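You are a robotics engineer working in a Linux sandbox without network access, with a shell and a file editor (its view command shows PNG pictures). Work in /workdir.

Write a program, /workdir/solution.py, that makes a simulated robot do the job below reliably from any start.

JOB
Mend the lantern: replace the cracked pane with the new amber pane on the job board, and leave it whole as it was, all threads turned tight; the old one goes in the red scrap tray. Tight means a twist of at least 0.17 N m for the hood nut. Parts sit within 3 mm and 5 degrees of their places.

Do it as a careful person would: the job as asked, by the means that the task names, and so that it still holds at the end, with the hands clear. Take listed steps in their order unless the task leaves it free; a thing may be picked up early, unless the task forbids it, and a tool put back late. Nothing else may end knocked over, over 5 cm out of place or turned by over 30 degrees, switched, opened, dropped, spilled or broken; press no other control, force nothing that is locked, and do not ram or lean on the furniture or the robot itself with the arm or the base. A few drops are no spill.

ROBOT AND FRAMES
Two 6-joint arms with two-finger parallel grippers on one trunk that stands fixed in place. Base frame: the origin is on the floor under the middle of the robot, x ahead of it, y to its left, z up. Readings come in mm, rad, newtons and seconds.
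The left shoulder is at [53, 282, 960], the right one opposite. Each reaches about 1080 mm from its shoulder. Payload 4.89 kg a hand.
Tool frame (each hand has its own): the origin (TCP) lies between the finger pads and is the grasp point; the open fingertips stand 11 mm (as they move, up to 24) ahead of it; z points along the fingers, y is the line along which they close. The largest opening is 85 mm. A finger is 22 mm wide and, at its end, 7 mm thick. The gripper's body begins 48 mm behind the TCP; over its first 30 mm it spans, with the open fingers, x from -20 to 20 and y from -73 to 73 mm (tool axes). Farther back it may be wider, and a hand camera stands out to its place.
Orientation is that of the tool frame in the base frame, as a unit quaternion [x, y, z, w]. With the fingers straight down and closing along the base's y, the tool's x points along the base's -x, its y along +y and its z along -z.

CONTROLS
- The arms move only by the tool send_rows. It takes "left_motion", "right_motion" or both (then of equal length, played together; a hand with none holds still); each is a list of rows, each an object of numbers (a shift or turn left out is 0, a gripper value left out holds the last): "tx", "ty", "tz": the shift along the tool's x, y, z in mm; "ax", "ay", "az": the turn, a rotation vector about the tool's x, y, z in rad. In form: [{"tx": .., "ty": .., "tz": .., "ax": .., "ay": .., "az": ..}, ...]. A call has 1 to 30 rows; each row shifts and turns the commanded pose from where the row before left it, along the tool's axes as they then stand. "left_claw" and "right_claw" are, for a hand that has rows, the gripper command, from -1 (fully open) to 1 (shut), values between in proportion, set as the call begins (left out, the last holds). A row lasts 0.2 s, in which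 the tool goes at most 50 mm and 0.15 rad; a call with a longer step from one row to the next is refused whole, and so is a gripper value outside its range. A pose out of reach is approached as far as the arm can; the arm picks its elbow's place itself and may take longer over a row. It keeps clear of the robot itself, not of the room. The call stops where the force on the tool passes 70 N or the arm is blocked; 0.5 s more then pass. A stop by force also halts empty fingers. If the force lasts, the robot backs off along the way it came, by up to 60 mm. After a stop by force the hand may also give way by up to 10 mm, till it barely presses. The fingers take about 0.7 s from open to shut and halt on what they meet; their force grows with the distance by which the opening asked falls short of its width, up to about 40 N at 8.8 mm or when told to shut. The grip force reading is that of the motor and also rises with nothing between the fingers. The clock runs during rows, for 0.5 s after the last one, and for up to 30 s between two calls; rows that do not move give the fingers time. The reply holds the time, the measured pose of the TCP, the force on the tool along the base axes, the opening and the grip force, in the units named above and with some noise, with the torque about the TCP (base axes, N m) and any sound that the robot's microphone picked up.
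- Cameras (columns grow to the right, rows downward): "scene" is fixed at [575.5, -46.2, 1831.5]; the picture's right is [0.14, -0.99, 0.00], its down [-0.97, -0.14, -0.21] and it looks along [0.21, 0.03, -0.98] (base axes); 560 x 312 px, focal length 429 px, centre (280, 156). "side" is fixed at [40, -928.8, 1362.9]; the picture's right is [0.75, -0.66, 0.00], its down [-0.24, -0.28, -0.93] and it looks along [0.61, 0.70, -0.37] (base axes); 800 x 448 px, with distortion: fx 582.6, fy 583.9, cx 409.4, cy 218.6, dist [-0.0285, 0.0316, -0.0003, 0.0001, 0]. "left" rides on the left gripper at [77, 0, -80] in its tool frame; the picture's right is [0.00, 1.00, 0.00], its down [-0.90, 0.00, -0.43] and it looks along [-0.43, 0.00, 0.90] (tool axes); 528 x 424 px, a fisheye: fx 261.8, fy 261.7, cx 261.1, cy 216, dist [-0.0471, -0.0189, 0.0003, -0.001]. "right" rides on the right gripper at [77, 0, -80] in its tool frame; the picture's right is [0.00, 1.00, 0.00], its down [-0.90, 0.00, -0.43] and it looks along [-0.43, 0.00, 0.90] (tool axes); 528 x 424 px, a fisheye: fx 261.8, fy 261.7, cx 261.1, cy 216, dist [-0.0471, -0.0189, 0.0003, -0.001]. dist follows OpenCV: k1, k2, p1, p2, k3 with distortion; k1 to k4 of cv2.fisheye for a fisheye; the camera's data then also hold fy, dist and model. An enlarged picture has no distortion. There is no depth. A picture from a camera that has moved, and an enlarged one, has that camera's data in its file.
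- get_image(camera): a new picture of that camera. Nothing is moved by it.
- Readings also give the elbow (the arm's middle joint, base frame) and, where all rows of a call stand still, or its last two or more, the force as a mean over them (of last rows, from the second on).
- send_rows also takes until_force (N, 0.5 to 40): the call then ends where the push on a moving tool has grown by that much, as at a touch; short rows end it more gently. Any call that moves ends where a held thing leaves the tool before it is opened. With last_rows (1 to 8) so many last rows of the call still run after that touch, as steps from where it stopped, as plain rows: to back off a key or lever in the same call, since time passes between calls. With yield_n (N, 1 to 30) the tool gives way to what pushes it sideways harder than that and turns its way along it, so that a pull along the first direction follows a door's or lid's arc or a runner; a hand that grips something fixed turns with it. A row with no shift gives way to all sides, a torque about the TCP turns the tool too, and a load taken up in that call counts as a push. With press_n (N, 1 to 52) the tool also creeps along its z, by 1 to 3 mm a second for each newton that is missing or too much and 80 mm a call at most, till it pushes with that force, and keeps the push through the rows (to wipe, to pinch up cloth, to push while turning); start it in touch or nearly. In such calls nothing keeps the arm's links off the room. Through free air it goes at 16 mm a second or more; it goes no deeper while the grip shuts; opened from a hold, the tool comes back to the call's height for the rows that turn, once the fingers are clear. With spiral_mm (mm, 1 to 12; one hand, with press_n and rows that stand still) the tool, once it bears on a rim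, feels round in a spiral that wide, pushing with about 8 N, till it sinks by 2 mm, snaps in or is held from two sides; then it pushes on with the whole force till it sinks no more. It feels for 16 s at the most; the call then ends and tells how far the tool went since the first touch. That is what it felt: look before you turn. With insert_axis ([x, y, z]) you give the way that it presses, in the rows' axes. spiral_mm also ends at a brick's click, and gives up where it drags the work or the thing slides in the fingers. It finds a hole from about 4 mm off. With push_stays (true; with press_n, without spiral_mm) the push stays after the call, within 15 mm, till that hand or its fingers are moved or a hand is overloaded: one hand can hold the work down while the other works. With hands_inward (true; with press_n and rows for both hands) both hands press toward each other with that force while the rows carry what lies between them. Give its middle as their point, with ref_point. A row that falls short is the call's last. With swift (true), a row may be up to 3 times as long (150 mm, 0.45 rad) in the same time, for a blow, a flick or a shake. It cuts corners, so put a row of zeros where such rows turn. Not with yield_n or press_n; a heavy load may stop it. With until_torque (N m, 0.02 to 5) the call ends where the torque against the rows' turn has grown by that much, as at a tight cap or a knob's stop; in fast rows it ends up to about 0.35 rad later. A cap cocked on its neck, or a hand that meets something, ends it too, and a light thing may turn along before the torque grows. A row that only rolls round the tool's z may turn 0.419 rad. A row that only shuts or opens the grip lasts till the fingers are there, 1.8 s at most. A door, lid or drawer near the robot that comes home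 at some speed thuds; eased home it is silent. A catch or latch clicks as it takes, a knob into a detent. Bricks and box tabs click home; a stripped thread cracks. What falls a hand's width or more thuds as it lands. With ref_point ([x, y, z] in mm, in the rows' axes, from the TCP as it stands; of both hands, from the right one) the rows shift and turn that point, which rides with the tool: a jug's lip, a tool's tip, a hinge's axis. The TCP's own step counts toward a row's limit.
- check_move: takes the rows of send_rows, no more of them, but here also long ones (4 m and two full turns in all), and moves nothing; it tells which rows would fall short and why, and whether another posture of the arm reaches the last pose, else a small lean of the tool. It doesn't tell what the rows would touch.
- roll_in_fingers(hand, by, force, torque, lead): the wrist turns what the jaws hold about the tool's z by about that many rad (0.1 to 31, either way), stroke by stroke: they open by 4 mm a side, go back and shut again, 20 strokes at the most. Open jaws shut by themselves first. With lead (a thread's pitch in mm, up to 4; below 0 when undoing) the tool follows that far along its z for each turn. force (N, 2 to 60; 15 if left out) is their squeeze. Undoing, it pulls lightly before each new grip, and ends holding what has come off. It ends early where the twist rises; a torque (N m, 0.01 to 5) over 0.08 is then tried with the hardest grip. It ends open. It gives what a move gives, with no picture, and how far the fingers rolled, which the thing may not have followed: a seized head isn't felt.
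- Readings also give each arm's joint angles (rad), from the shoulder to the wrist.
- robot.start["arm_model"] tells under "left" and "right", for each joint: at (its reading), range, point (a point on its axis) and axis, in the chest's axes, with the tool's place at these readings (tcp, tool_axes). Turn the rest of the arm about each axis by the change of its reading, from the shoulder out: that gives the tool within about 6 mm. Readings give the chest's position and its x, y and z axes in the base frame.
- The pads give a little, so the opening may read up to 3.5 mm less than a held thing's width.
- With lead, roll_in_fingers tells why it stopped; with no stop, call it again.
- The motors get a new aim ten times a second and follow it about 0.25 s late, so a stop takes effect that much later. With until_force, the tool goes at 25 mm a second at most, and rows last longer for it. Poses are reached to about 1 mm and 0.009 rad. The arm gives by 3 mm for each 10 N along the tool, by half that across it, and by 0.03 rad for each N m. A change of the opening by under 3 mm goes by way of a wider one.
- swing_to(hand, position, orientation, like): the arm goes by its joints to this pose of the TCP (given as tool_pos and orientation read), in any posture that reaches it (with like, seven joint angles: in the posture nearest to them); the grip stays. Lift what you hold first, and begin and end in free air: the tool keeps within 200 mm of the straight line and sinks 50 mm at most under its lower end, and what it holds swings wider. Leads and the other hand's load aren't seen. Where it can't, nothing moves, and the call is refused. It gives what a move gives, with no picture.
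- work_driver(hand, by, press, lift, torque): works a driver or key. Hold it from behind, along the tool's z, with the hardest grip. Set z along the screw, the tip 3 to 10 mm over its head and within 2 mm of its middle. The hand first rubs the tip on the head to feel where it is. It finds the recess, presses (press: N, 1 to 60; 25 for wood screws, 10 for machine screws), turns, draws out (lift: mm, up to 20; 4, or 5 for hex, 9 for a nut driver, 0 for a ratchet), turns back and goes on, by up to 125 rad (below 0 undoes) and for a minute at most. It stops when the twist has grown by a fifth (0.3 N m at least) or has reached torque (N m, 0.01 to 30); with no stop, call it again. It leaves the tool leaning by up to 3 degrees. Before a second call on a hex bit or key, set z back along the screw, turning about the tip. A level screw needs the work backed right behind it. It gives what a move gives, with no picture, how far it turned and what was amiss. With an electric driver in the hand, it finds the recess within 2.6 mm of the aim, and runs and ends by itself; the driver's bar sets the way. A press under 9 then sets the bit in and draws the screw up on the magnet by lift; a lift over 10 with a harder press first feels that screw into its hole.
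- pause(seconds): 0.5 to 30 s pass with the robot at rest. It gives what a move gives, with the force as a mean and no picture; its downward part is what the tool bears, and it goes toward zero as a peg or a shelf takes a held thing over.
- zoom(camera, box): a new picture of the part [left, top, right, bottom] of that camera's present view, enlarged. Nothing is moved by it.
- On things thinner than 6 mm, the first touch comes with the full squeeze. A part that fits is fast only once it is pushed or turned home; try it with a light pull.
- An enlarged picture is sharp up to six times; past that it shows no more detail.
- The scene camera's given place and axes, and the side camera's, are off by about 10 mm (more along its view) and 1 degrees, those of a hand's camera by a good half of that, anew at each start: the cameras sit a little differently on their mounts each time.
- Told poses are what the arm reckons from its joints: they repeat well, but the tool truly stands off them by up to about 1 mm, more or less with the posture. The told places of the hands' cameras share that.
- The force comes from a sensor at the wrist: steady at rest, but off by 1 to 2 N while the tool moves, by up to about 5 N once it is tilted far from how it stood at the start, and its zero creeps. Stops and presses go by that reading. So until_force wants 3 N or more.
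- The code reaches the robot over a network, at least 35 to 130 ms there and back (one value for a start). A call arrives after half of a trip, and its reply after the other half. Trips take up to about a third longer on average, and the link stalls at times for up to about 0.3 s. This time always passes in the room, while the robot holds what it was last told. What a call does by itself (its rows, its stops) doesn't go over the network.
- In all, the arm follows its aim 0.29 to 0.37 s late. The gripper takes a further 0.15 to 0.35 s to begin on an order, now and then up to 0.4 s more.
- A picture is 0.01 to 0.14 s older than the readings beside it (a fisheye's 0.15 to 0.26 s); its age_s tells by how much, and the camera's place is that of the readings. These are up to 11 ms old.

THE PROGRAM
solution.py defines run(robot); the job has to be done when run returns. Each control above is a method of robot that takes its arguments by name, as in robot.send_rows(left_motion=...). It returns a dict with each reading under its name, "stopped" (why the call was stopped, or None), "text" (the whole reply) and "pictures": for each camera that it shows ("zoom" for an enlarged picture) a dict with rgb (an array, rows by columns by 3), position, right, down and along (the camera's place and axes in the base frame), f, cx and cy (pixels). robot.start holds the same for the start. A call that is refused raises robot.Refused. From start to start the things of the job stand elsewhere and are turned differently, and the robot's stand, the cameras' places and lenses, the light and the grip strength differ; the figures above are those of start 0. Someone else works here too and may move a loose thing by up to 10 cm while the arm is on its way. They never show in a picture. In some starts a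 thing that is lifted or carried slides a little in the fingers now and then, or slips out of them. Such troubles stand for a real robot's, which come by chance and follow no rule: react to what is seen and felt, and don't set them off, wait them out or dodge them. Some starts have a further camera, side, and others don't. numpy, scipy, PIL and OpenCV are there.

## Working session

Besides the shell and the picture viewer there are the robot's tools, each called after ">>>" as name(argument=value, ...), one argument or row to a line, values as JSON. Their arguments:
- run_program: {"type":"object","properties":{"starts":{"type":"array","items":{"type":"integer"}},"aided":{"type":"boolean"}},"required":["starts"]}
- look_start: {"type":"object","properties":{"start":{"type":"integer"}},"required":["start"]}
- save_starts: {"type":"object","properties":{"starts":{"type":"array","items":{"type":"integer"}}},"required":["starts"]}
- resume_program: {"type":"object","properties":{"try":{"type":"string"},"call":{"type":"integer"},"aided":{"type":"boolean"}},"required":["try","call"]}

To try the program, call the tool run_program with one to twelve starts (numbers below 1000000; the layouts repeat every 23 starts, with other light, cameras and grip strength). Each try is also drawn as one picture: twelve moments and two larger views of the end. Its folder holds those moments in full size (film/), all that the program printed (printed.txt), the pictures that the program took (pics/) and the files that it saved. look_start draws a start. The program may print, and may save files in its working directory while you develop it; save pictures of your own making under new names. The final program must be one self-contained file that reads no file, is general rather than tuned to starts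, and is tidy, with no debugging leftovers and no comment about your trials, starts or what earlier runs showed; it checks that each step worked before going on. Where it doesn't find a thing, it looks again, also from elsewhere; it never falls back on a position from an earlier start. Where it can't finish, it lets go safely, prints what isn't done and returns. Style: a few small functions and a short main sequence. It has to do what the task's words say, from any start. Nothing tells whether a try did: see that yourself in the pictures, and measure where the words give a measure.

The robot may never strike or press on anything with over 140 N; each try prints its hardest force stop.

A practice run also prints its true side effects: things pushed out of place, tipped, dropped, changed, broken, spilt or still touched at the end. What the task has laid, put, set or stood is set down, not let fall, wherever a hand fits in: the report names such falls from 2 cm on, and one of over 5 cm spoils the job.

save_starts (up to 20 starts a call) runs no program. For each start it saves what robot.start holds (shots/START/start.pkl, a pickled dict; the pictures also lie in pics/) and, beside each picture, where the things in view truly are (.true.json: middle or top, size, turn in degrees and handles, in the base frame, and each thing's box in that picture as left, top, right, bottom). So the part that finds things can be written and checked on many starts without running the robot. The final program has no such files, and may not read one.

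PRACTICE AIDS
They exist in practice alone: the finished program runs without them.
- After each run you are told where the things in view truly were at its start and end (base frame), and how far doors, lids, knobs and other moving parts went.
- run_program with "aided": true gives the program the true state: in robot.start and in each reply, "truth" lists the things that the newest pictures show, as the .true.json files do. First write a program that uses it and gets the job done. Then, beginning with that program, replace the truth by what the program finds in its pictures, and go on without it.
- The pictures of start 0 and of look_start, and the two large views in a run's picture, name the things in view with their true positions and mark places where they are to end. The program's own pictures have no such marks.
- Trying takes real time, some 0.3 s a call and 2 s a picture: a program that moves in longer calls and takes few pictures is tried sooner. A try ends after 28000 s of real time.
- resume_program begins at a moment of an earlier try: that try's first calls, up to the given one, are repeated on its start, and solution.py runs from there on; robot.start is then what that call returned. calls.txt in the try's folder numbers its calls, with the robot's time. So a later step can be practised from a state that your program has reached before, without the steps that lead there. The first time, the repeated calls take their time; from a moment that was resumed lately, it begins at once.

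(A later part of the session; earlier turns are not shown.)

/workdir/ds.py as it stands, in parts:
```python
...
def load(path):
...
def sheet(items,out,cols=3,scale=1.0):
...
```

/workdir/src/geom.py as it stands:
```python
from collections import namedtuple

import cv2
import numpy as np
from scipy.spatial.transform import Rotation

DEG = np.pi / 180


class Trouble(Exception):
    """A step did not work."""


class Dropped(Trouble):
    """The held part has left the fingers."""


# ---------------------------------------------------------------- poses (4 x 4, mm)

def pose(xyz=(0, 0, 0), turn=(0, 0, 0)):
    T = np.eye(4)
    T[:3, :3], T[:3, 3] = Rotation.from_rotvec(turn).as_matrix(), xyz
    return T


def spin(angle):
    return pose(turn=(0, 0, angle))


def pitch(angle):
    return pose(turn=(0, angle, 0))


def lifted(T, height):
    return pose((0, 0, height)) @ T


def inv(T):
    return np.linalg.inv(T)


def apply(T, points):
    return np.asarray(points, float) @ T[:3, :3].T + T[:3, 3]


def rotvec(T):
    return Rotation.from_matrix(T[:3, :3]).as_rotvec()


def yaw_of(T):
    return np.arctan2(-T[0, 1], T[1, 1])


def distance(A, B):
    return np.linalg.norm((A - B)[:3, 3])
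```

```bash
cd /workdir && cat src/aided.py && cat vt.py && cat ds.py
```

```text
def box_of(arm, point, size):
    c = apply(inv(arm.tool), point) - [77, 0, -80]
    v = np.array([[0, 1, 0], [-0.9026, 0, -0.4305], [-0.4305, 0, 0.9026]]) @ c
    th = np.arctan2(np.hypot(*v[:2]), v[2]); r = 261.8 * th * (1 - 0.0471 * th**2 - 0.0189 * th**4)
    u = np.clip(np.array([261.1, 216]) + r * v[:2] / np.hypot(*v[:2]), size / 2, [528 - size / 2, 424 - size / 2])
    return [int(x) for x in (*(u - size / 2), *(u + size / 2))]

def true_pose(reply, name, near):
    T = [t for t in reply['truth'] if t['name'] == name]
    if not T: return None
    mid = lambda t: np.array(t.get('centre', t.get('top')))
    t = min(T, key=lambda t: np.linalg.norm(mid(t) - near))
    z = t['foot_top_z'][0] if 'centre' in t else mid(t)[2] - 4
    log('   truth', name, mid(t), t['yaw'], t.get('tilt'), t.get('foot_top_z'))
    return pose((*mid(t)[:2], z), (0, 0, (t['yaw'] + 90) * DEG))

def see(arm, tag, name=None, near=None, zooms=()):
    r = arm.robot.get_image(camera=arm.name); keep(tag, arm, r)
    for point, size in zooms:
        keep(tag + '_zoom', arm, arm.robot.zoom(camera=arm.name, box=box_of(arm, point, size)))
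    return true_pose(r, name, near) if name else r

def frame_pose(reply, near):
    """from the side panes and the back pane"""
    P = [t for t in reply['truth'] if t['name'] == 'amber pane' and abs(t['centre'][2] - 828) < 2]
    out = []
    for t in P:
        yaw = ((t['yaw'] + 45) % 90 - 45) * DEG
        c = np.array(t['centre'])[:2]
        cands = [c - apply(spin(yaw), o)[:2] for o in ([(0, 50, 0), (0, -50, 0)] if abs(t['yaw']) < 45 else [(50, 0, 0), (-50, 0, 0)])]
        out.append([*min(cands, key=lambda q: np.linalg.norm(q - near[:2, 3])), yaw])
    if not out: return near
    x, y, yaw = np.mean(out, 0)
    log('   frame', x, y, yaw / DEG)
    return pose((x, y, 755), (0, 0, yaw))

def rest(arm):
    arm.travel(hand_pose((540, 340 * arm.side, 1060), 0), 1020)

def nut_plan(arm, centre):
    for lean, half in ((0, 150), (12, 65), (16, 60), (22, 50), (28, 40)):
        yaw = arm.heading(centre) - arm.side * (0.15 if lean else 0)
        ends = [hand_pose(centre + (0, 0, 22), yaw + s * half * DEG, lean * DEG) for s in (-1, 1)]
        if min(map(arm.spare_reach, ends + [hand_pose(centre + (0, 0, 70), yaw, lean * DEG)])) > 10:
            return yaw, lean * DEG, half * DEG
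    raise Trouble('nut out of reach')

def set_down(arm, T, opening, tag):
    arm.travel(lifted(T, 12), arm.aim[2, 3])
    see(arm, tag + '_held_low')
    arm.feel(lifted(T, -8), 3, 2.5)
    arm.release(opening)

def take_nut(arm, where, spot):
    yaw, lean, half = nut_plan(arm, where)
    arm.travel(hand_pose(where + (0, 0, 70), yaw, lean), 990, 38)
    N = see(arm, 'nut_on', 'hood nut', where + (0, 0, 7), [(where + (0, 0, 14), 90)])
    c = N[:3, 3] + (0, 0, 7.8 + 11 * np.sin(lean))
    arm.move(hand_pose(c + (0, 0, 25), yaw, lean))
    arm.feel(hand_pose(c, yaw, lean))
    step = 0.28 if lean else 0.41
    back = half
    for k in range(int(8 * np.pi / half)):
        arm.follow([arm.aim] + arc(arm.aim, c, -back, 0, step), 34, swift=True)
        arm.follow([arm.aim] + arc(arm.aim, c, 2 * half, half / np.pi, step), 0, still=1, swift=True)
        z, low = arm.tool[2, 3], arm.aim
        arm.move(lifted(low, 2.5), still=2)
        if arm.tool[2, 3] - z > 1.3: break
        back = 2 * half
        arm.move(low) if False else arm.follow([low])
    arm.holding = 25
    arm.feel(lifted(arm.aim, 10), 4)
    arm.follow(arc(arm.aim, c, -half, 10, step), swift=True)
    arm.move(lifted(arm.aim, 35), still=2)
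    see(arm, 'nut_held', 'hood nut', apply(arm.tool, (0, 0, 18)), [(apply(arm.tool, (0, 0, 15)), 100)])
    set_down(arm, hand_pose(spot + (0, 0, 7.8 + 11 * np.sin(lean)), yaw, lean), 40, 'nut')

def pick(arm, tag, name, P, point, yaw, lean, width, zooms=(), rise=70):
    for attempt in range(3):
        arm.travel(hand_pose(apply(P, point) + (0, 0, rise), yaw_of(P) + yaw, lean), 990, 70)
        Q = see(arm, tag, name, apply(P, point) * (1, 1, 1), [(apply(P, z), s) for z, s in zooms])
        if name == 'hood nut': Q = pose(Q[:3, 3])
        far = np.linalg.norm((Q - P)[:3, 3]) > 10
        P = Q
        if far: log('MOVED', tag); print('moved', tag); continue
        G = hand_pose(apply(P, point), yaw_of(P) + yaw, lean)
        arm.move(lifted(G, 30 if width > 5 else 42), opening=width + 20)
        if arm.feel(G): log('BUMP', tag)
        if arm.grip(width): return inv(arm.tool) @ P
        log('MISSED', tag); arm.release(70)
    raise Trouble('no grip on ' + tag)

def again(arm, name, P, act):
    for attempt in range(4):
        try:
            return act(P)
        except Dropped:
            log('DROPPED', name); print('dropped', name, arm.reply['t'])
            at = arm.tool[:3, 3]
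            arm.travel(hand_pose((at[0] - 40, at[1], 1040), 0), 1000, 85)
            r = see(arm, 'dropped')
            if name == 'hood nut': at = P[:3, 3]
            if name == 'amber pane':
                c = [t for t in r['truth'] if t['name'] == name]
                log('   panes', [(t['centre'], t['yaw'], t.get('tilt')) for t in c])
                at = P[:3, 3]
            P = true_pose(r, name, at)
            if P is None: raise Trouble('lost ' + name)
    raise Trouble('keeps dropping')

def fit_on(arm, tag, name, held, F, local, clear, depth, zooms=()):
    """carry the held part over its place on the frame and lower it"""
    goal = lambda: F @ local @ inv(held)
    arm.travel(lifted(goal(), clear), goal()[2, 3] + clear)
    r = see(arm, tag + '_over', zooms=[(apply(F, z), s) for z, s in zooms])
    F = frame_pose(r, F)
    P = true_pose(r, name, apply(arm.tool @ held, (0, 0, 20)))
    log('   in-hand shift', (P - arm.tool @ held)[:3, 3])
    if name != 'hood nut' or True:
        held = inv(arm.tool) @ pose((P - arm.tool @ held)[:3, 3] * (np.abs((P - arm.tool @ held)[:3, 3]) > 1)) @ arm.tool @ held
    for dx, dy in ((0, 0), (1, 0), (-1, 0), (0, 1), (0, -1), (1, 1), (-1, -1), (1, -1), (-1, 1)):
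        G = pose((dx, dy, 0)) @ goal()
        arm.move(lifted(G, depth + 4), still=2)
        if (dx, dy) == (0, 0): see(arm, tag + '_near', zooms=[(apply(F, z), s) for z, s in zooms[:1]])
        arm.feel(lifted(G, depth - 8), 4, 2)
        if not arm.reply['stopped']: arm.feel(lifted(G, -5), 5)
        gap = arm.tool[2, 3] - G[2, 3]
        log('   gap', tag, gap)
        if gap < 2.5: return F
        arm.move(lifted(arm.aim, depth + 4 - gap))
    raise Trouble(tag + ' does not go home')

def lay_pane(arm, held, tray):
    """foot at one end of the tray, then lower the top edge on a finger"""
    along = apply(spin(yaw_of(tray)), (0, arm.side, 0))
    tip = 25 * DEG
    P = tray @ spin(-arm.side * np.pi / 2 * -1) @ pose((-68, 0, 4)) @ pose(turn=(0, tip, 0)) 
    return P

def run(robot):
    left, right = Arm(robot, 'left'), Arm(robot, 'right')
    try:
        job(robot, left, right)
    except Trouble as e:
        print('TROUBLE', e, left.reply['t'], right.reply['t'])
        keep('end', left, robot.get_image(camera='scene'))

def job(robot, left, right):
    rest(right)
    left.travel(hand_pose((720, 60, 1090), 0), 1000, 85)
    r = see(left, 'overview')
    H = true_pose(r, 'lantern hood', np.array([825, 0, 920]))
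    F = lifted(H, -142)
    for arm in (left, right):
        s = arm.side
        if arm is right:
            arm.travel(hand_pose((720, -160, 1090), 0), 1000, 85); see(arm, 'overview')
        for point, yaw, lean in (((-85, 30 * s, 250), 0, 0), ((-85, 30 * s, 250), 80, 0), ((-85, 30 * s, 250), -80, 0), ((-110, 0, 160), 0, 30), ((0, 120 * s, 190), -70 * s, 25)):
            arm.travel(hand_pose(apply(F, point), yaw * DEG, lean * DEG), 990 if lean == 25 else 0)
            r = see(arm, 'calib')
        F = lifted(true_pose(r, 'lantern hood', np.array([825, 0, 920])), -142)
        rest(arm)
    y = F[1, 3]
    tray, spare = pose((845, y - 290, 755)), pose((865, y + 200, 755))
    studs = [np.array([-50., 50, 146]), np.array([50., -50, 146])]
    arms = [max((left, right), key=lambda a: a.spare_reach(hand_pose(apply(F, s), 0)) - 5 * a.side) for s in studs]
    spots = [np.array([690, y + 10, 755.]), np.array([690, y - 80, 755.])]
    for k in (1, 0):
        log('== nut', k)
        try: take_nut(arms[k], apply(F, studs[k]), spots[k])
        except Dropped:
            log('DROPPED nut'); print('dropped nut')
            a = arms[k]; at = a.tool[:3, 3]; a.travel(hand_pose((at[0] - 40, at[1], 1040), 0), 1000, 85)
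            N = see(a, 'dropped', 'hood nut', at)
            if N[2, 3] > 890: take_nut(a, N[:3, 3], spots[k])
            else: spots[k] = N[:3, 3]
        if arms[k] is right: rest(right)
    log('== hood')
    hood_lean = left.least_lean(0, apply(F, (0, 0, 215)))
    hood_at, keeper_at = pose((710, y + 150, 755)), pose((710, y + 310, 755))
    def act(P):
        held = pick(left, 'hood_on', 'lantern hood', P, (0, 0, 43), 0, max(hood_lean, 10 * DEG), 24, rise=45)
        left.feel(lifted(left.aim, 14), 8); left.move(lifted(left.aim, 14), still=2)
        see(left, 'hood_held', 'lantern hood', F[:3, 3])
        set_down(left, hood_at @ inv(held), 45, 'hood')
    again(left, 'lantern hood', lifted(F, 142), act)
    log('== keeper')
    def act(P):
        held = pick(left, 'keeper_on', 'brass keeper', P, (0, 50, 7.5), 0, 0, 20, rise=55)
        left.feel(lifted(left.aim, 24), 8); left.move(lifted(left.aim, 12), still=2)
        see(left, 'keeper_held', 'brass keeper', F[:3, 3])
        set_down(left, keeper_at @ inv(held), 40, 'keeper')
    again(left, 'brass keeper', lifted(F, 132), act)
    rest(left)
    log('== cracked')
    slot = pose((-50, 0, 16))
    lean = right.least_lean(90 * DEG, apply(F @ slot, (0, 0, 260)))
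    def act(P):
        held = pick(right, 'cracked_on', 'cracked pane', P, (0, 0, 90), 90 * DEG, lean, 4, [((50, 0, 100), 260)], rise=85)
        right.feel(lifted(right.aim, 30), 8); right.move(lifted(right.aim, 120), still=2)
        see(right, 'cracked_held', 'cracked pane', F[:3, 3])
        return held
    held = again(right, 'cracked pane', F @ slot, act)
    tip = 30 * DEG
    foot = lambda: tray @ spin(-90 * DEG) @ pose((-75, 0, 5))
    lying = lambda: foot() @ pose(turn=(0, tip, 0))
    right.travel(lifted(lying(), 60) @ inv(held), right.aim[2, 3] - 20)
    tray = see(right, 'tray', 'red scrap tray', tray[:3, 3])
    see(right, 'laid', 'cracked pane', tray[:3, 3])
    right.move(lifted(lying(), 10) @ inv(held))
    right.feel(lifted(lying(), -10) @ inv(held), 3, 2.5)
    right.release(40)
    up, across = np.array([np.sin(tip), 0, np.cos(tip)]), np.array([-np.cos(tip), 0, np.sin(tip)])
    path = []
    for a in np.linspace(tip + 9 * DEG, 86 * DEG, 20):
        edge = 115 * np.array([np.sin(a), 0, np.cos(a)])
        T = right.aim.copy()
        T[:3, 3] = apply(foot(), edge + 21 * across + (21.5 - min(28, (edge[2] - 8) / up[2])) * up)
        path.append(T)
    see(right, 'laid', 'cracked pane', tray[:3, 3])
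    for k in range(0, 20, 4):
        right.follow(path[k:k + 4], until_force=5)
        see(right, 'laid', 'cracked pane', tray[:3, 3])
    right.feel(right.aim @ pose((0, 0, -12)), 4, 3)
    see(right, 'laid', 'cracked pane', tray[:3, 3])
    right.move(lifted(right.aim, 80), still=2)
    see(right, 'laid', 'cracked pane', tray[:3, 3])
    rest(right)
    log('== new pane')
    lean = left.least_lean(-90 * DEG, apply(F @ slot, (0, 0, 260)), apply(spare, (0, 0, 275)))
    def act(P):
        held = pick(left, 'spare', 'amber pane', P, (0, 0, 90), -90 * DEG, lean, 4, [((0, 0, 80), 200)], rise=85)
        left.feel(lifted(left.aim, 22), 8)
        return fit_on(left, 'pane', 'amber pane', held, F, slot, 150, 116, [((-50, 45, 160), 120), ((50, -50, 145), 60)])
    F = again(left, 'amber pane', spare, act)
    left.release(30)
    log('== keeper back')
    left.travel(hand_pose(apply(F, (-30, 30, 220)), 0), 990, 85); see(left, 'frame_bare', zooms=[(apply(F, s), 60) for s in studs])
    F = again(left, 'brass keeper', keeper_at, lambda P: fit_on(left, 'keeper', 'brass keeper', pick(left, 'keeper_parked', 'brass keeper', P, (0, 50, 7.5), 0, 0, 20), F, pose((0, 0, 132)), 40, 19))
    left.release(40)
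    log('== hood back')
    left.travel(hand_pose(apply(F, (-10, 0, 220)), 0, max(hood_lean, 10 * DEG)), 990, 85); see(left, 'frame_keeper', zooms=[(apply(F, s), 60) for s in studs])
    F = again(left, 'lantern hood', hood_at, lambda P: fit_on(left, 'hood', 'lantern hood', pick(left, 'hood_parked', 'lantern hood', P, (0, 0, 43), 0, max(hood_lean, 10 * DEG), 24, rise=45), F, pose((0, 0, 142)), 28, 9))
    left.release(45)
    for k in (0, 1):
        log('== nut back', k)
        arm = arms[k]
        if arm is right: rest(left)
        yaw, lean, half = nut_plan(arm, apply(F, studs[k]))
        step = 0.28 if lean else 0.41
        def act(P):
            held = pick(arm, 'nut_parked', 'hood nut', pose(P[:3, 3]), (0, 0, 7.8 + 11 * np.sin(lean)), yaw, lean, 25, [((0, 0, 14), 90)])
            arm.travel(pose(apply(F, studs[k]) + (0, 0, 45)) @ inv(held), 990)
            return held
        held = again(arm, 'hood nut', pose(spots[k]), act)
        r = see(arm, 'nut_over', zooms=[(apply(F, studs[k]), 60), (apply(arm.tool, (0, 0, 15)), 100)])
        F = frame_pose(r, F)
        N = true_pose(r, 'hood nut', apply(arm.tool, (0, 0, 18)))
        log('   in-hand shift', (N - arm.tool @ held)[:3, 3])
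        c = apply(F, studs[k])
        arm.move(pose(c + (0, 0, 14)) @ inv(held))
        arm.follow(arc(arm.aim, c, half, -4, step), swift=True, still=2)
        arm.feel(lifted(arm.aim, -12), 3, 1.5)
        log('   touch gap', (arm.tool @ held)[2, 3] - c[2])
        arm.move(lifted(arm.aim, -1))
        arm.follow(arc(arm.aim, c, -2 * half, -half / np.pi, step), swift=True, still=2)
        z, low = arm.tool[2, 3], arm.aim
        arm.move(lifted(low, 3.5), still=2)
        log('   pull rise', arm.tool[2, 3] - z)
        if arm.tool[2, 3] - z > 1.3: raise Trouble('thread did not catch')
        arm.move(lifted(low, 1))
        arm.holding = None
        for n in range(int(7 * np.pi / half)):
            arm.follow([arm.aim] + arc(arm.aim, c, 2 * half, 0, step), 34, swift=True)
            if arm.follow([arm.aim] + arc(arm.aim, c, -2 * half, -half / np.pi, 0.28), 0, swift=True, until_torque=0.12): break
        arm.release(34)
        arm.move(hand_pose(apply(arm.aim, (0, 0, 18)), yaw + 0.3, lean), still=2)
        zero = arm.read('ft_torque')[2]
        arm.grip(25)
        T = []
        for n in range(14):
            arm.follow(arc(arm.aim, c, -0.04))
            T.append(arm.read('ft_torque')[2] - zero)
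            if T[-1] > 0.28: break
        print('twist', k, np.round(T, 2), 'grip', arm.read('gripper_force'))
        arm.release(34)
        arm.move(lifted(arm.aim, 60), still=2)
        see(arm, 'done', 'hood nut', c)
    rest(left); rest(right)
import sys, time, glob
exec(open('/workdir/src/geom.py').read()); exec(open('/workdir/src/vision.py').read())
from ds import *
np.set_printoptions(suppress=True, precision=2, linewidth=200)
SEAT=np.eye(4); SEAT[:3]=np.column_stack([(0,1,0),(-0.9026,0,-0.4305),(-0.4305,0,0.9026),(77,0,-80)])
def pic(d, mount):
    p=Picture(d['pic'], mount, gripper(d['opening']).at(d['tool'])); p.told=d['tool']@SEAT; return p
def draw(p, shape, T, scale=1, reach=0.35):
    im=cv2.resize(p.data['rgb'],None,fx=scale,fy=scale,interpolation=cv2.INTER_CUBIC)
    m=match(p,shape.at(T),reach)
    if m:
        for a,w in zip(p.project(m.points),m.weights):
            c=(0,255,0) if w>0.4 else (0,120,255)
            cv2.circle(im,(int(((a.real+0.5)*scale-0.5)*16),int(((a.imag+0.5)*scale-0.5)*16)),14,c,-1,cv2.LINE_AA,4)
    return im
def truths(d,name):
    return [t for t in d['truth'] or [] if t['name']==name]
def tpose(t):
    c=t.get('centre',t.get('top')); z=t['foot_top_z'][0] if 'centre' in t else c[2]-4
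    return pose((c[0],c[1],z),(0,0,(t['yaw']+90)*DEG))
def show(T): return np.r_[T[:3,3],rotvec(T)/DEG]
RUNS=sorted(glob.glob('/workdir/runs/01[567]_*'))
LEVEL=(10,10,10,1e-4,1e-4,0.1); MOUNT=(5,5,5,.01,.01,.01)
from scipy.optimize import least_squares
def calib(D,arm,mode='corners',n=3):
    V=[d for d in D if d['tag']=='overview' and d['arm']==arm]+[d for d in D if d['tag']=='calib' and d['arm']==arm][:n]
    F0=lifted(tpose(truths(V[1],'lantern hood')[0]),-142)
    mount=np.eye(4); P=[pic(d,mount) for d in V]
    pts=np.array([(0,0,146.)]) if mode=='centre' else np.array([(x,y,146.) for x in(-60,60) for y in (-60,60)])
    G=[F0]
    for p in P: G.append(max((fit(p,CLOSED,c,(10,10,20,.01,.01,.1),reaches=(4,4,3,3,2,2,1.4,1,.7,.5,.35)) for c in search(p,CLOSED,G[-1],(30,30),np.arange(-1,2)*3*DEG,3)[:2]),key=lambda r:r[1])[0])
    G=G[1:]
    F=F0
    for it in range(2):
        C=[apply(inv(p.told@mount)@g,pts) for p,g in zip(P,G)]
        def res(x):
            M=pose(x[:3],x[3:6]/100); T=pose((x[6],x[7],755),(0,0,x[8]/100))
            return np.r_[np.concatenate([(apply(p.told@M,c)-apply(T,pts)).ravel() for p,c in zip(P,C)]),x[:3]/50,x[3:6]/5]
        r=least_squares(res,[0,0,0,0,0,0,*F0[:2,3],0]); x=r.x
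        mount[:]=pose(x[:3],x[3:6]/100); F=pose((x[6],x[7],755),(0,0,x[8]/100))
        G=[fit(p,CLOSED,F,(3,3,5,.01,.01,.03),pose(apply(F,(0,0,146))),reaches=(1.4,1,.7,.5,.35,.35))[0] for p in P]
    return mount,F,F0,np.abs(r.fun[:-6]).max()
import pickle, numpy as np, cv2
def load(path):
    out=[]
    with open(path if path.endswith('.pkl') else path+'/data.pkl','rb') as f:
        while True:
            try: d=pickle.load(f)
            except EOFError: break
            d['pic']['rgb']=cv2.imdecode(np.frombuffer(d['pic'].pop('png'),np.uint8),1)
            out.append(d)
    return out
def sheet(items,out,cols=3,scale=1.0):
    ims=[]
    for lab,im in items:
        im=cv2.resize(np.ascontiguousarray(im[...,::-1]),None,fx=scale,fy=scale,interpolation=cv2.INTER_AREA if scale<1 else cv2.INTER_CUBIC)
        cv2.putText(im,str(lab),(4,16),0,0.55,(0,255,0),1,cv2.LINE_AA); ims.append(im)
    h=max(i.shape[0] for i in ims); w=max(i.shape[1] for i in ims)
    rows=(len(ims)+cols-1)//cols
    S=np.zeros((rows*h,cols*w,3),np.uint8)
    for k,im in enumerate(ims): S[k//cols*h:k//cols*h+im.shape[0],k%cols*w:k%cols*w+im.shape[1]]=im
    cv2.imwrite(out,S)
```

View /workdir/start0/pics/000_scene.png

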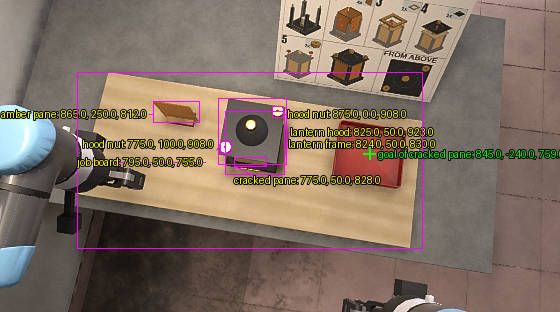

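```bash
cd /workdir && ls runs && ls v | head -50 && cat mk.sh && cat t3.py && cat t4.py && python3 -c "
from ds import *
D=load('runs/017_start5')
for i,d in enumerate(D): print(i,d['tag'],d['arm'],d['cam'],d['pic']['rgb'].shape,round(d['pic']['f']),end=' | ')
"
```

```text
003_start0
004_start0
005_start0
006_start0
007_start1
008_start1
009_start1
010_start1
011_start1
012_start1
013_start1
014_start1
015_start2
016_start17
016_start3
016_start4
016_start7
017_start10
017_start11
017_start12
017_start13
017_start14
017_start15
017_start16
017_start20
017_start5
017_start6
017_start8
017_start9
a.png
b.png
#!/bin/bash
cat lib.py "$1" > solution.py
from vt import *
for mode in ('corners','centre'):
  S=[]
  for run in RUNS:
    D=load(run); line=run[-9:]
    for arm in ('left','right'):
        mount,F,F0,worst=calib(D,arm,mode)
        line+=f" | {(show(F)-show(F0))[[0,1,5]]} {worst:.2f}"
        for d in [d for d in D if d['tag']=='nut_held_zoom' and d['arm']==arm][:1]:
            p=pic(d,mount); T=d['tool']; g=pose(apply(T,(0,0,18))-(0,0,8.5))
            N,s=fit(p,NUT,g,(3,3,3,.01,.01,1e-4)); q=apply(inv(T),N[:3,3]+(0,0,9))
            line+=f" nut {q} {s:.2f}"; S.append([arm=='left',*q])
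        for d in [d for d in D if d['tag']=='keeper_held' and d['arm']==arm][:1]:
            p=pic(d,mount); T=d['tool']; g=T@inv(hand:=pose((0,50,7.5))@pitch(np.pi)@pose((0,0,-18)))
            N,s=fit(p,KEEPER,g,(3,3,3,.02,.02,.02),T); q=show(inv(T)@N@inv(inv(T)@g)@pose((0,0,0)))
            line+=f" keeper {q} {s:.2f}"
    if mode=='corners': print(line)
  S=np.array(S); print(mode,[(S[S[:,0]==k,1:].mean(0),S[S[:,0]==k,1:].std(0)) for k in (1,0)])
from vt import *
for run in ('runs/017_start8','runs/017_start9','runs/016_start4'):
    D=load(run)
    for arm in ('left','right'):
        mount,F,F0,worst=calib(D,arm)
        print(run,arm,show(mount))
        V=[d for d in D if d['tag'] in('overview','calib') and d['arm']==arm]
        for d in V:
            p=pic(d,mount); A=pose(apply(F,(0,0,146)))
            G,s=fit(p,CLOSED,F,(3,3,5,.02,.02,.03),A,reaches=(2,1.4,1,.7,.5,.35,.35))
            told=inv(d['tool'])@p.told
            print('   ',show(inv(A)@G@inv(F)@A),f'{s:.2f}', d['tool'][:3,3], show(told))
0 overview left left (424, 528, 3) 262 | 1 calib left left (424, 528, 3) 262 | 2 calib left left (424, 528, 3) 262 | 3 calib left left (424, 528, 3) 262 | 4 calib left left (424, 528, 3) 262 | 5 calib left left (424, 528, 3) 262 | 6 overview right right (424, 528, 3) 262 | 7 calib right right (424, 528, 3) 262 | 8 calib right right (424, 528, 3) 262 | 9 calib right right (424, 528, 3) 262 | 10 calib right right (424, 528, 3) 262 | 11 calib right right (424, 528, 3) 262 | 12 nut_on right right (424, 528, 3) 262 | 13 nut_on_zoom right zoom (528, 528, 3) 1491 | 14 nut_held right right (424, 528, 3) 262 | 15 nut_held_zoom right zoom (528, 528, 3) 1252 | 16 dropped right right (424, 528, 3) 262 | 17 nut_on right right (424, 528, 3) 262 | 18 nut_on_zoom right zoom (528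, 528, 3) 1498 | 19 nut_held right right (424, 528, 3) 262 | 20 nut_held_zoom right zoom (528, 528, 3) 1252 | 21 nut_held_low right right (424, 528, 3) 262 | 22 nut_on left left (424, 528, 3) 262 | 23 nut_on_zoom left zoom (528, 528, 3) 1495 | 24 end left scene (312, 560, 3) 429 | 
```

```bash
cd /workdir && python3 -c "
from ds import *
D=load('runs/016_start4')
print(len(D))
I=[(str(i)+d['tag']+d['arm'][0],d['pic']['rgb']) for i,d in enumerate(D)]
sheet(I[:30],'v/a.png',6,0.55); sheet(I[30:],'v/b.png',6,0.55)
"
```

```text
71
```

View /workdir/v/a.png

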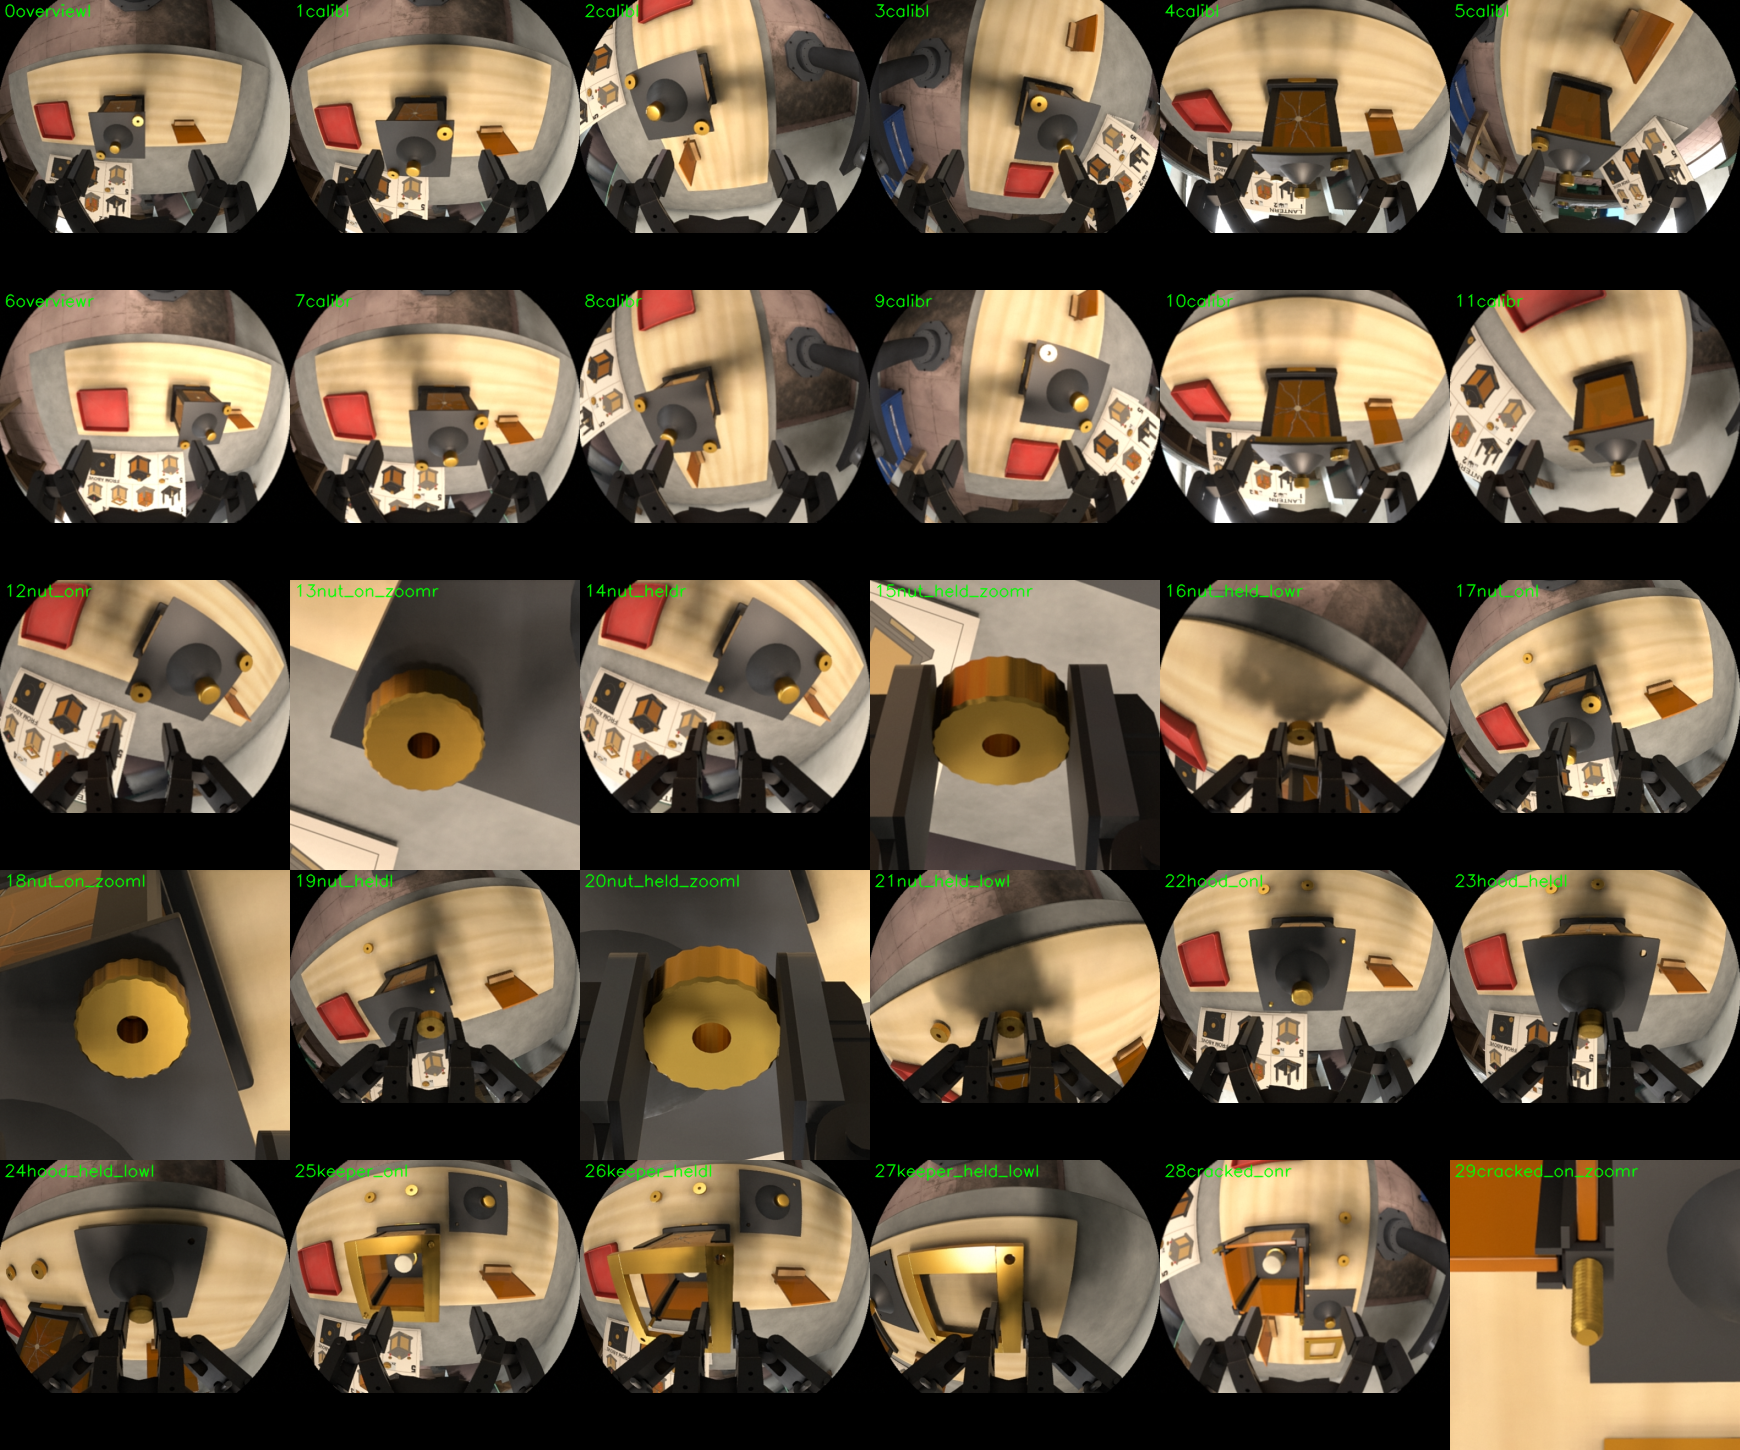

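View /workdir/v/b.png

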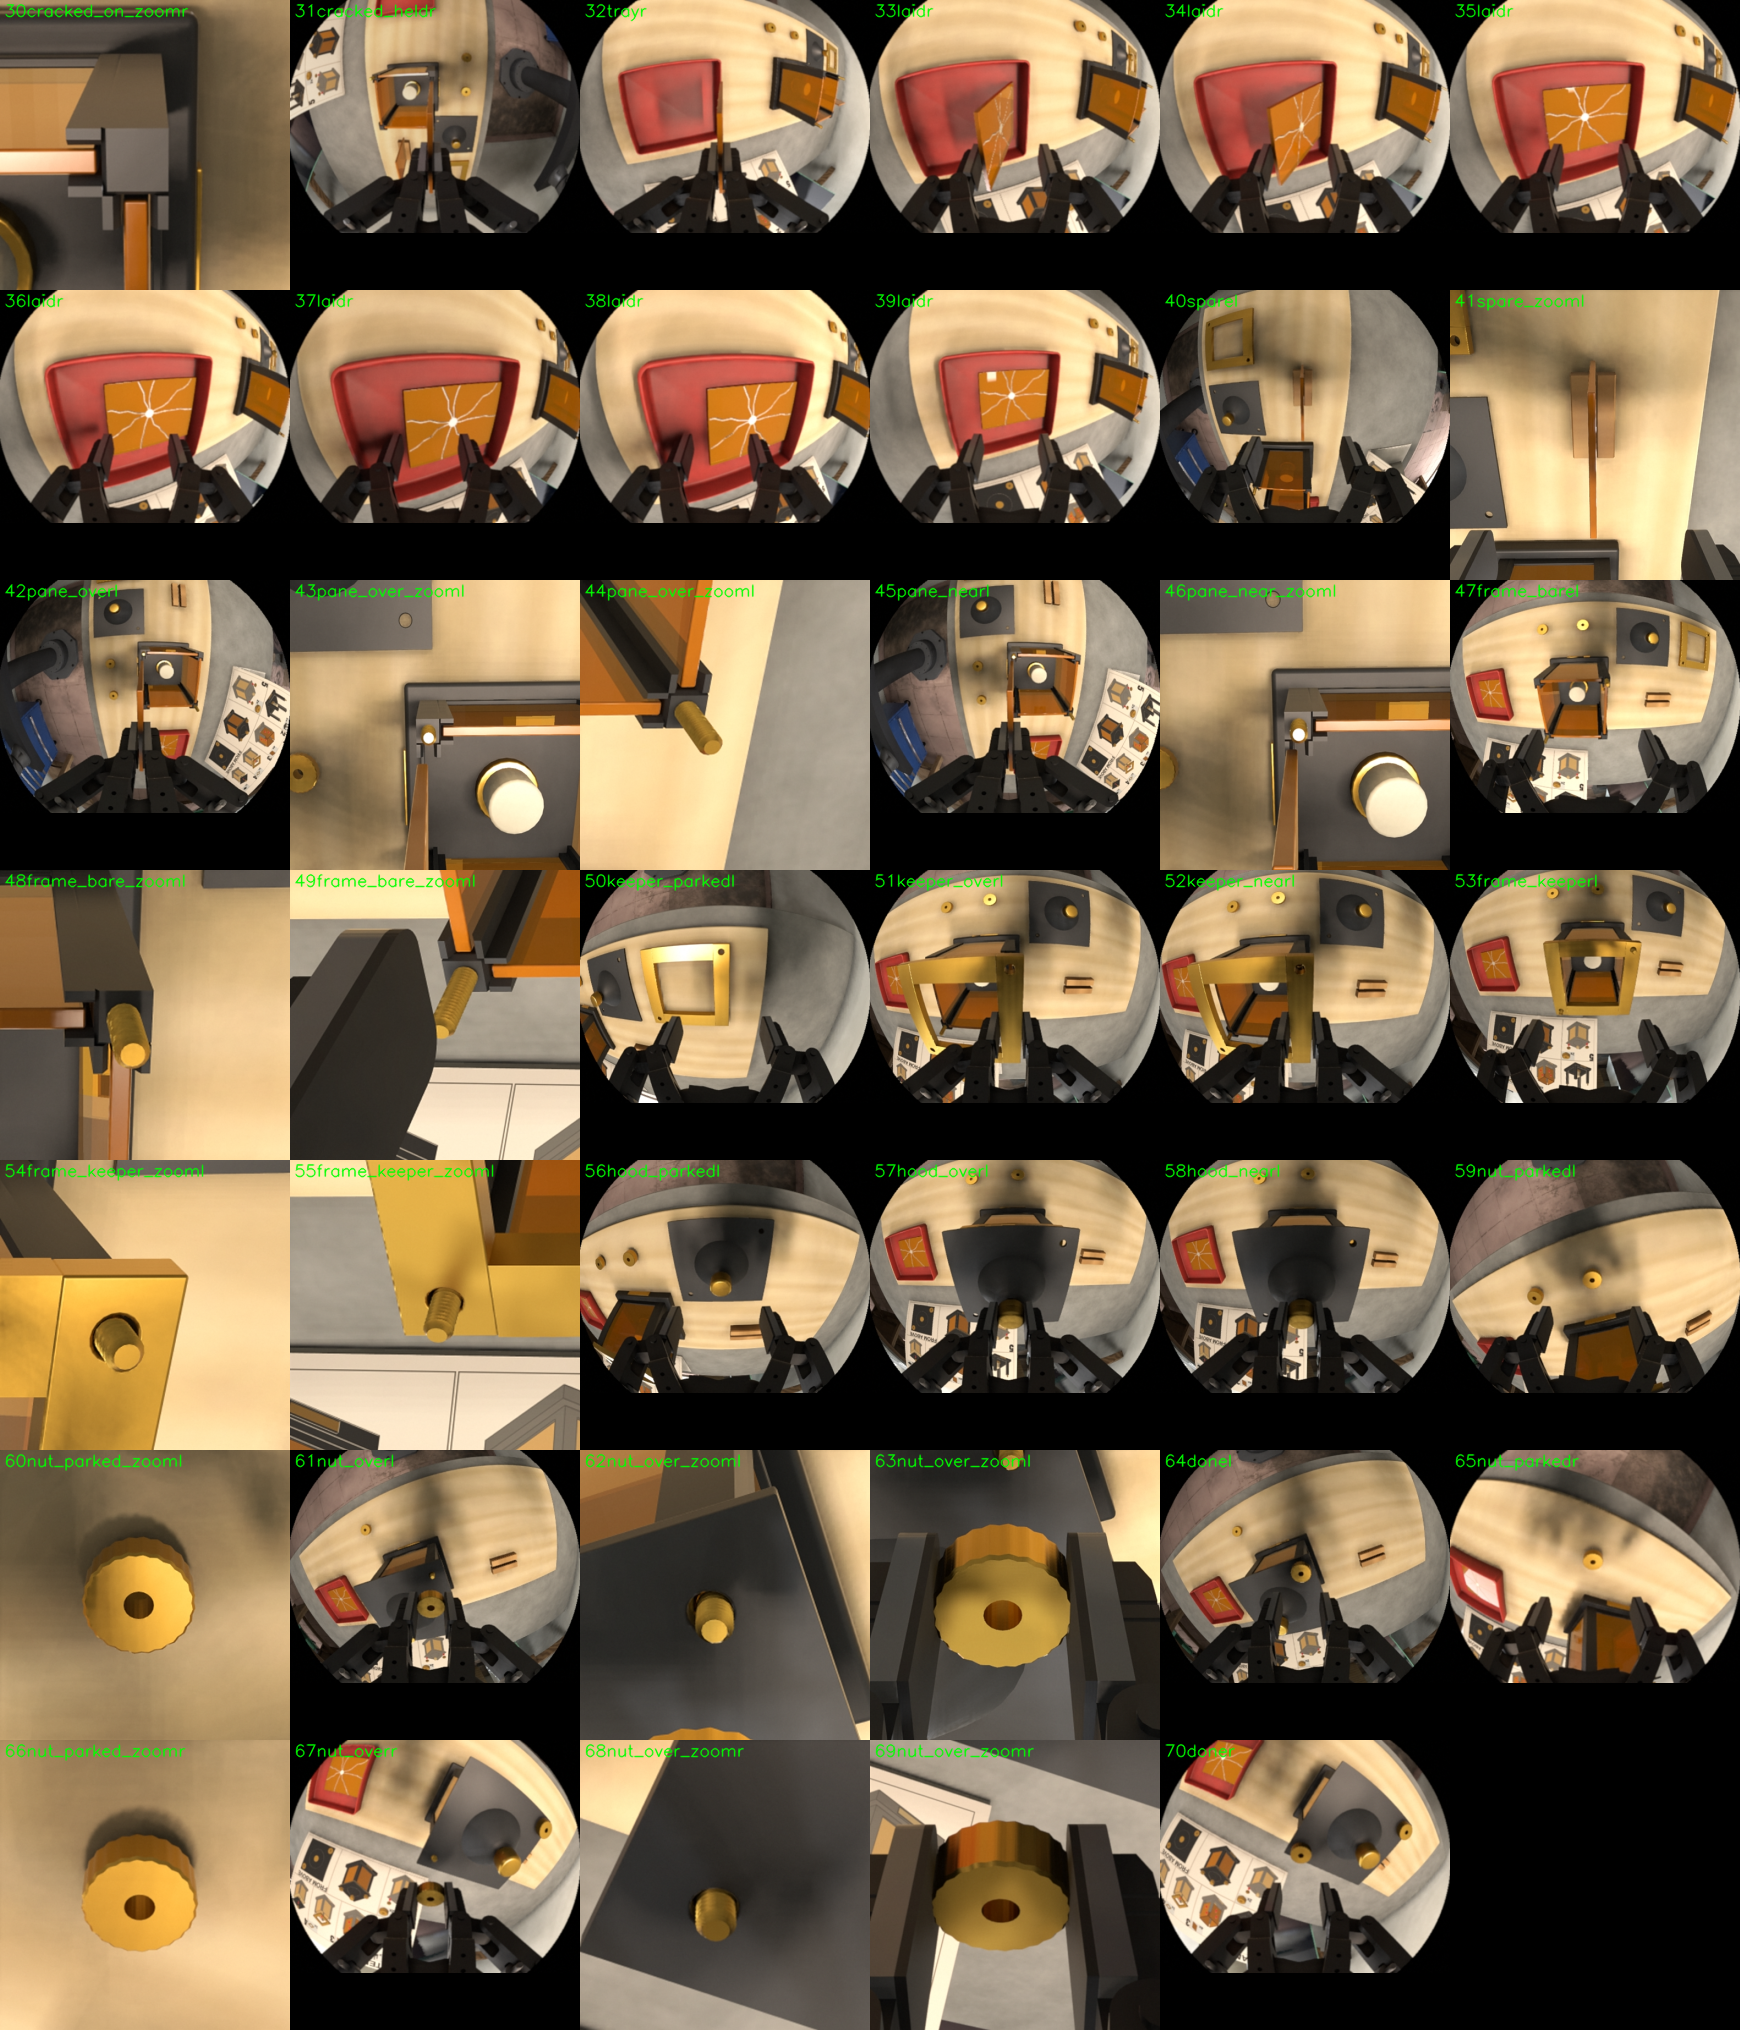

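```bash
cd /workdir && df -h . | tail -1; du -sh runs; ls runs/016_start4 runs/016_start4/pics | head -30; python3 -c "
from vt import *
import pickle
for s in (0,5,17):
    S=pickle.load(open(f'shots/{s}/start.pkl','rb'))
    if s==0: print([k for k in S], {k:v for k,v in S['pictures']['left'].items() if k!='rgb'})
    print(S.get('chest position'), S['left_tool_pos'], S['right_tool_pos'])
D=load('runs/016_start4')
for i in (28,29,30,41):
    d=D[i]; p=d['pic']; print(d['tag'],{k:(np.round(v,3) if k!='model' else v) for k,v in p.items() if k!='rgb'},p['rgb'].shape)
"; grep -n "stopped\|left the\|DROPPED" runs/017_start5/log.txt | head; grep -B2 -A1 DROPPED runs/017_start5/log.txt
```

```text
/dev/vda        252G  2.4G   79G   3% /
866M	runs
runs/016_start4:
calls.txt
data.pkl
film
film.png
log.txt
pics
printed.txt
solution.py

runs/016_start4/pics:
000_left.json
000_left.png
000_right.json
000_right.png
000_scene.json
000_scene.png
000_side.json
000_side.png
004_left.json
004_left.png
006_left.json
006_left.png
009_left.json
009_left.png
012_left.json
012_left.png
014_left.json
014_left.png
017_left.json
['stopped', 'text', 't', 'left_tool_pos', 'left_orientation', 'left_wrist_force', 'left_ft_torque', 'left_opening', 'left_gripper_force', 'left_joint angles', 'left_elbow', 'right_tool_pos', 'right_orientation', 'right_wrist_force', 'right_ft_torque', 'right_opening', 'right_gripper_force', 'right_joint angles', 'right_elbow', 'chest position', 'chest axes', 'pictures', 'arm_model'] {'position': array([ 573.5,  256.6, 1179.1]), 'right': array([0., 1., 0.]), 'down': array([ 0.9 , -0.  ,  0.43]), 'along': array([ 0.43,  0.  , -0.9 ]), 'f': 261.8, 'cx': 261.1, 'cy': 216.0, 'fy': 261.7, 'dist': array([-0.05, -0.02,  0.  , -0.  ]), 'model': 'fisheye', 'age_s': 0.184}
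[0.1, 0.0, 959.9] [649.3, 257.2, 1099.0] [513.8, -225.1, 1147.1]
[0.1, 0.1, 960.1] [625.2, 286.2, 1101.7] [490.1, -272.0, 1157.7]
[0.0, 0.1, 959.8] [548.3, 283.1, 1159.5] [550.5, -104.0, 1140.4]
cracked_on {'position': array([ 773.7,  -76. , 1043. ]), 'right': array([-1.,  0.,  0.]), 'down': array([0.  , 0.9 , 0.43]), 'along': array([ 0.  ,  0.43, -0.9 ]), 'f': np.float64(261.8), 'cx': np.float64(261.1), 'cy': np.float64(216.0), 'fy': np.float64(261.7), 'dist': array([-0.05, -0.02,  0.  , -0.  ]), 'model': 'fisheye', 'age_s': np.float64(0.17)} (424, 528, 3)
cracked_on_zoom {'position': array([ 773.7,  -76. , 1043. ]), 'right': array([-1.,  0.,  0.]), 'down': array([0.  , 0.9 , 0.43]), 'along': array([ 0.  ,  0.43, -0.9 ]), 'f': np.float64(1759.9), 'cx': np.float64(272.4), 'cy': np.float64(-265.1), 'age_s': np.float64(0.167)} (528, 528, 3)
cracked_on_zoom {'position': array([ 773.7,  -76.1, 1043. ]), 'right': array([-1.,  0.,  0.]), 'down': array([0.  , 0.9 , 0.43]), 'along': array([ 0.  ,  0.43, -0.9 ]), 'f': np.float64(1785.7), 'cx': np.float64(279.3), 'cy': np.float64(754.1), 'age_s': np.float64(0.184)} (528, 528, 3)
spare_zoom {'position': array([ 865.3,  275.3, 1027.5]), 'right': array([ 1.  , -0.01,  0.01]), 'down': array([-0.01, -0.91,  0.42]), 'along': array([ 0.  , -0.42, -0.91]), 'f': np.float64(593.1), 'cx': np.float64(264.2), 'cy': np.float64(316.6), 'age_s': np.float64(0.243)} (528, 528, 3)
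75:  r t=178.3 [684.4 -80.6 983.9] e [ -2.2   1.  189.2] F [-0.8  1.   0.6] Tz -0.03 op 0.0 32.5  ['stopped in row 10 (right hand): the held thing left the tool; the commanded pose is now the measured one']
76:DROPPED nut
111:  r t=259.4 [691.4 -80.9 779. ] e [ 1.4 -0.9  6.2] F [ 0.1 -0.1  1.2] Tz 0.01 op 24.5 44.0 {'_force': 3} ["stopped in row 7 (right hand): the force on the tool changed by as much as was asked; the commanded pose now lies on the row's line, as far along as the tool got"]
117:  l t=271.1 [735.7 -20.8 914. ] e [ 43.7  60.2 108.2] F [-0.9 -1.5 -1.3] Tz 0.0 op 38.5 0.1  ['stops so far: 1, the hardest at 121 N', 'stopped in row 6 (left hand): the force on the tool passed its limit at 121 N (the readings are from after the stop); the commanded pose is now the measured one']
   truth hood nut [876. -50. 970.] -37.0 0 [963.0, 977.0]
  r t=178.3 [684.4 -80.6 983.9] e [ -2.2   1.  189.2] F [-0.8  1.   0.6] Tz -0.03 op 0.0 32.5  ['stopped in row 10 (right hand): the held thing left the tool; the commanded pose is now the measured one']
DROPPED nut
  r t=181.0 [ 646.3  -80.8 1055.1] e [ 1.9 -0.2 -2.9] F [ 0.4 -0.2 -0.3] Tz 0.01 op 85.2 0.0 {'t_claw': -1.0} 
```

```bash
cd /workdir && python3 -c "
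from ds import *
D=load('runs/016_start4')
sheet([(i,D[i]['pic']['rgb']) for i in (29,30,43,41,48,54)],'v/a.png',3,1.0)
"
```

```text
(no output)
```

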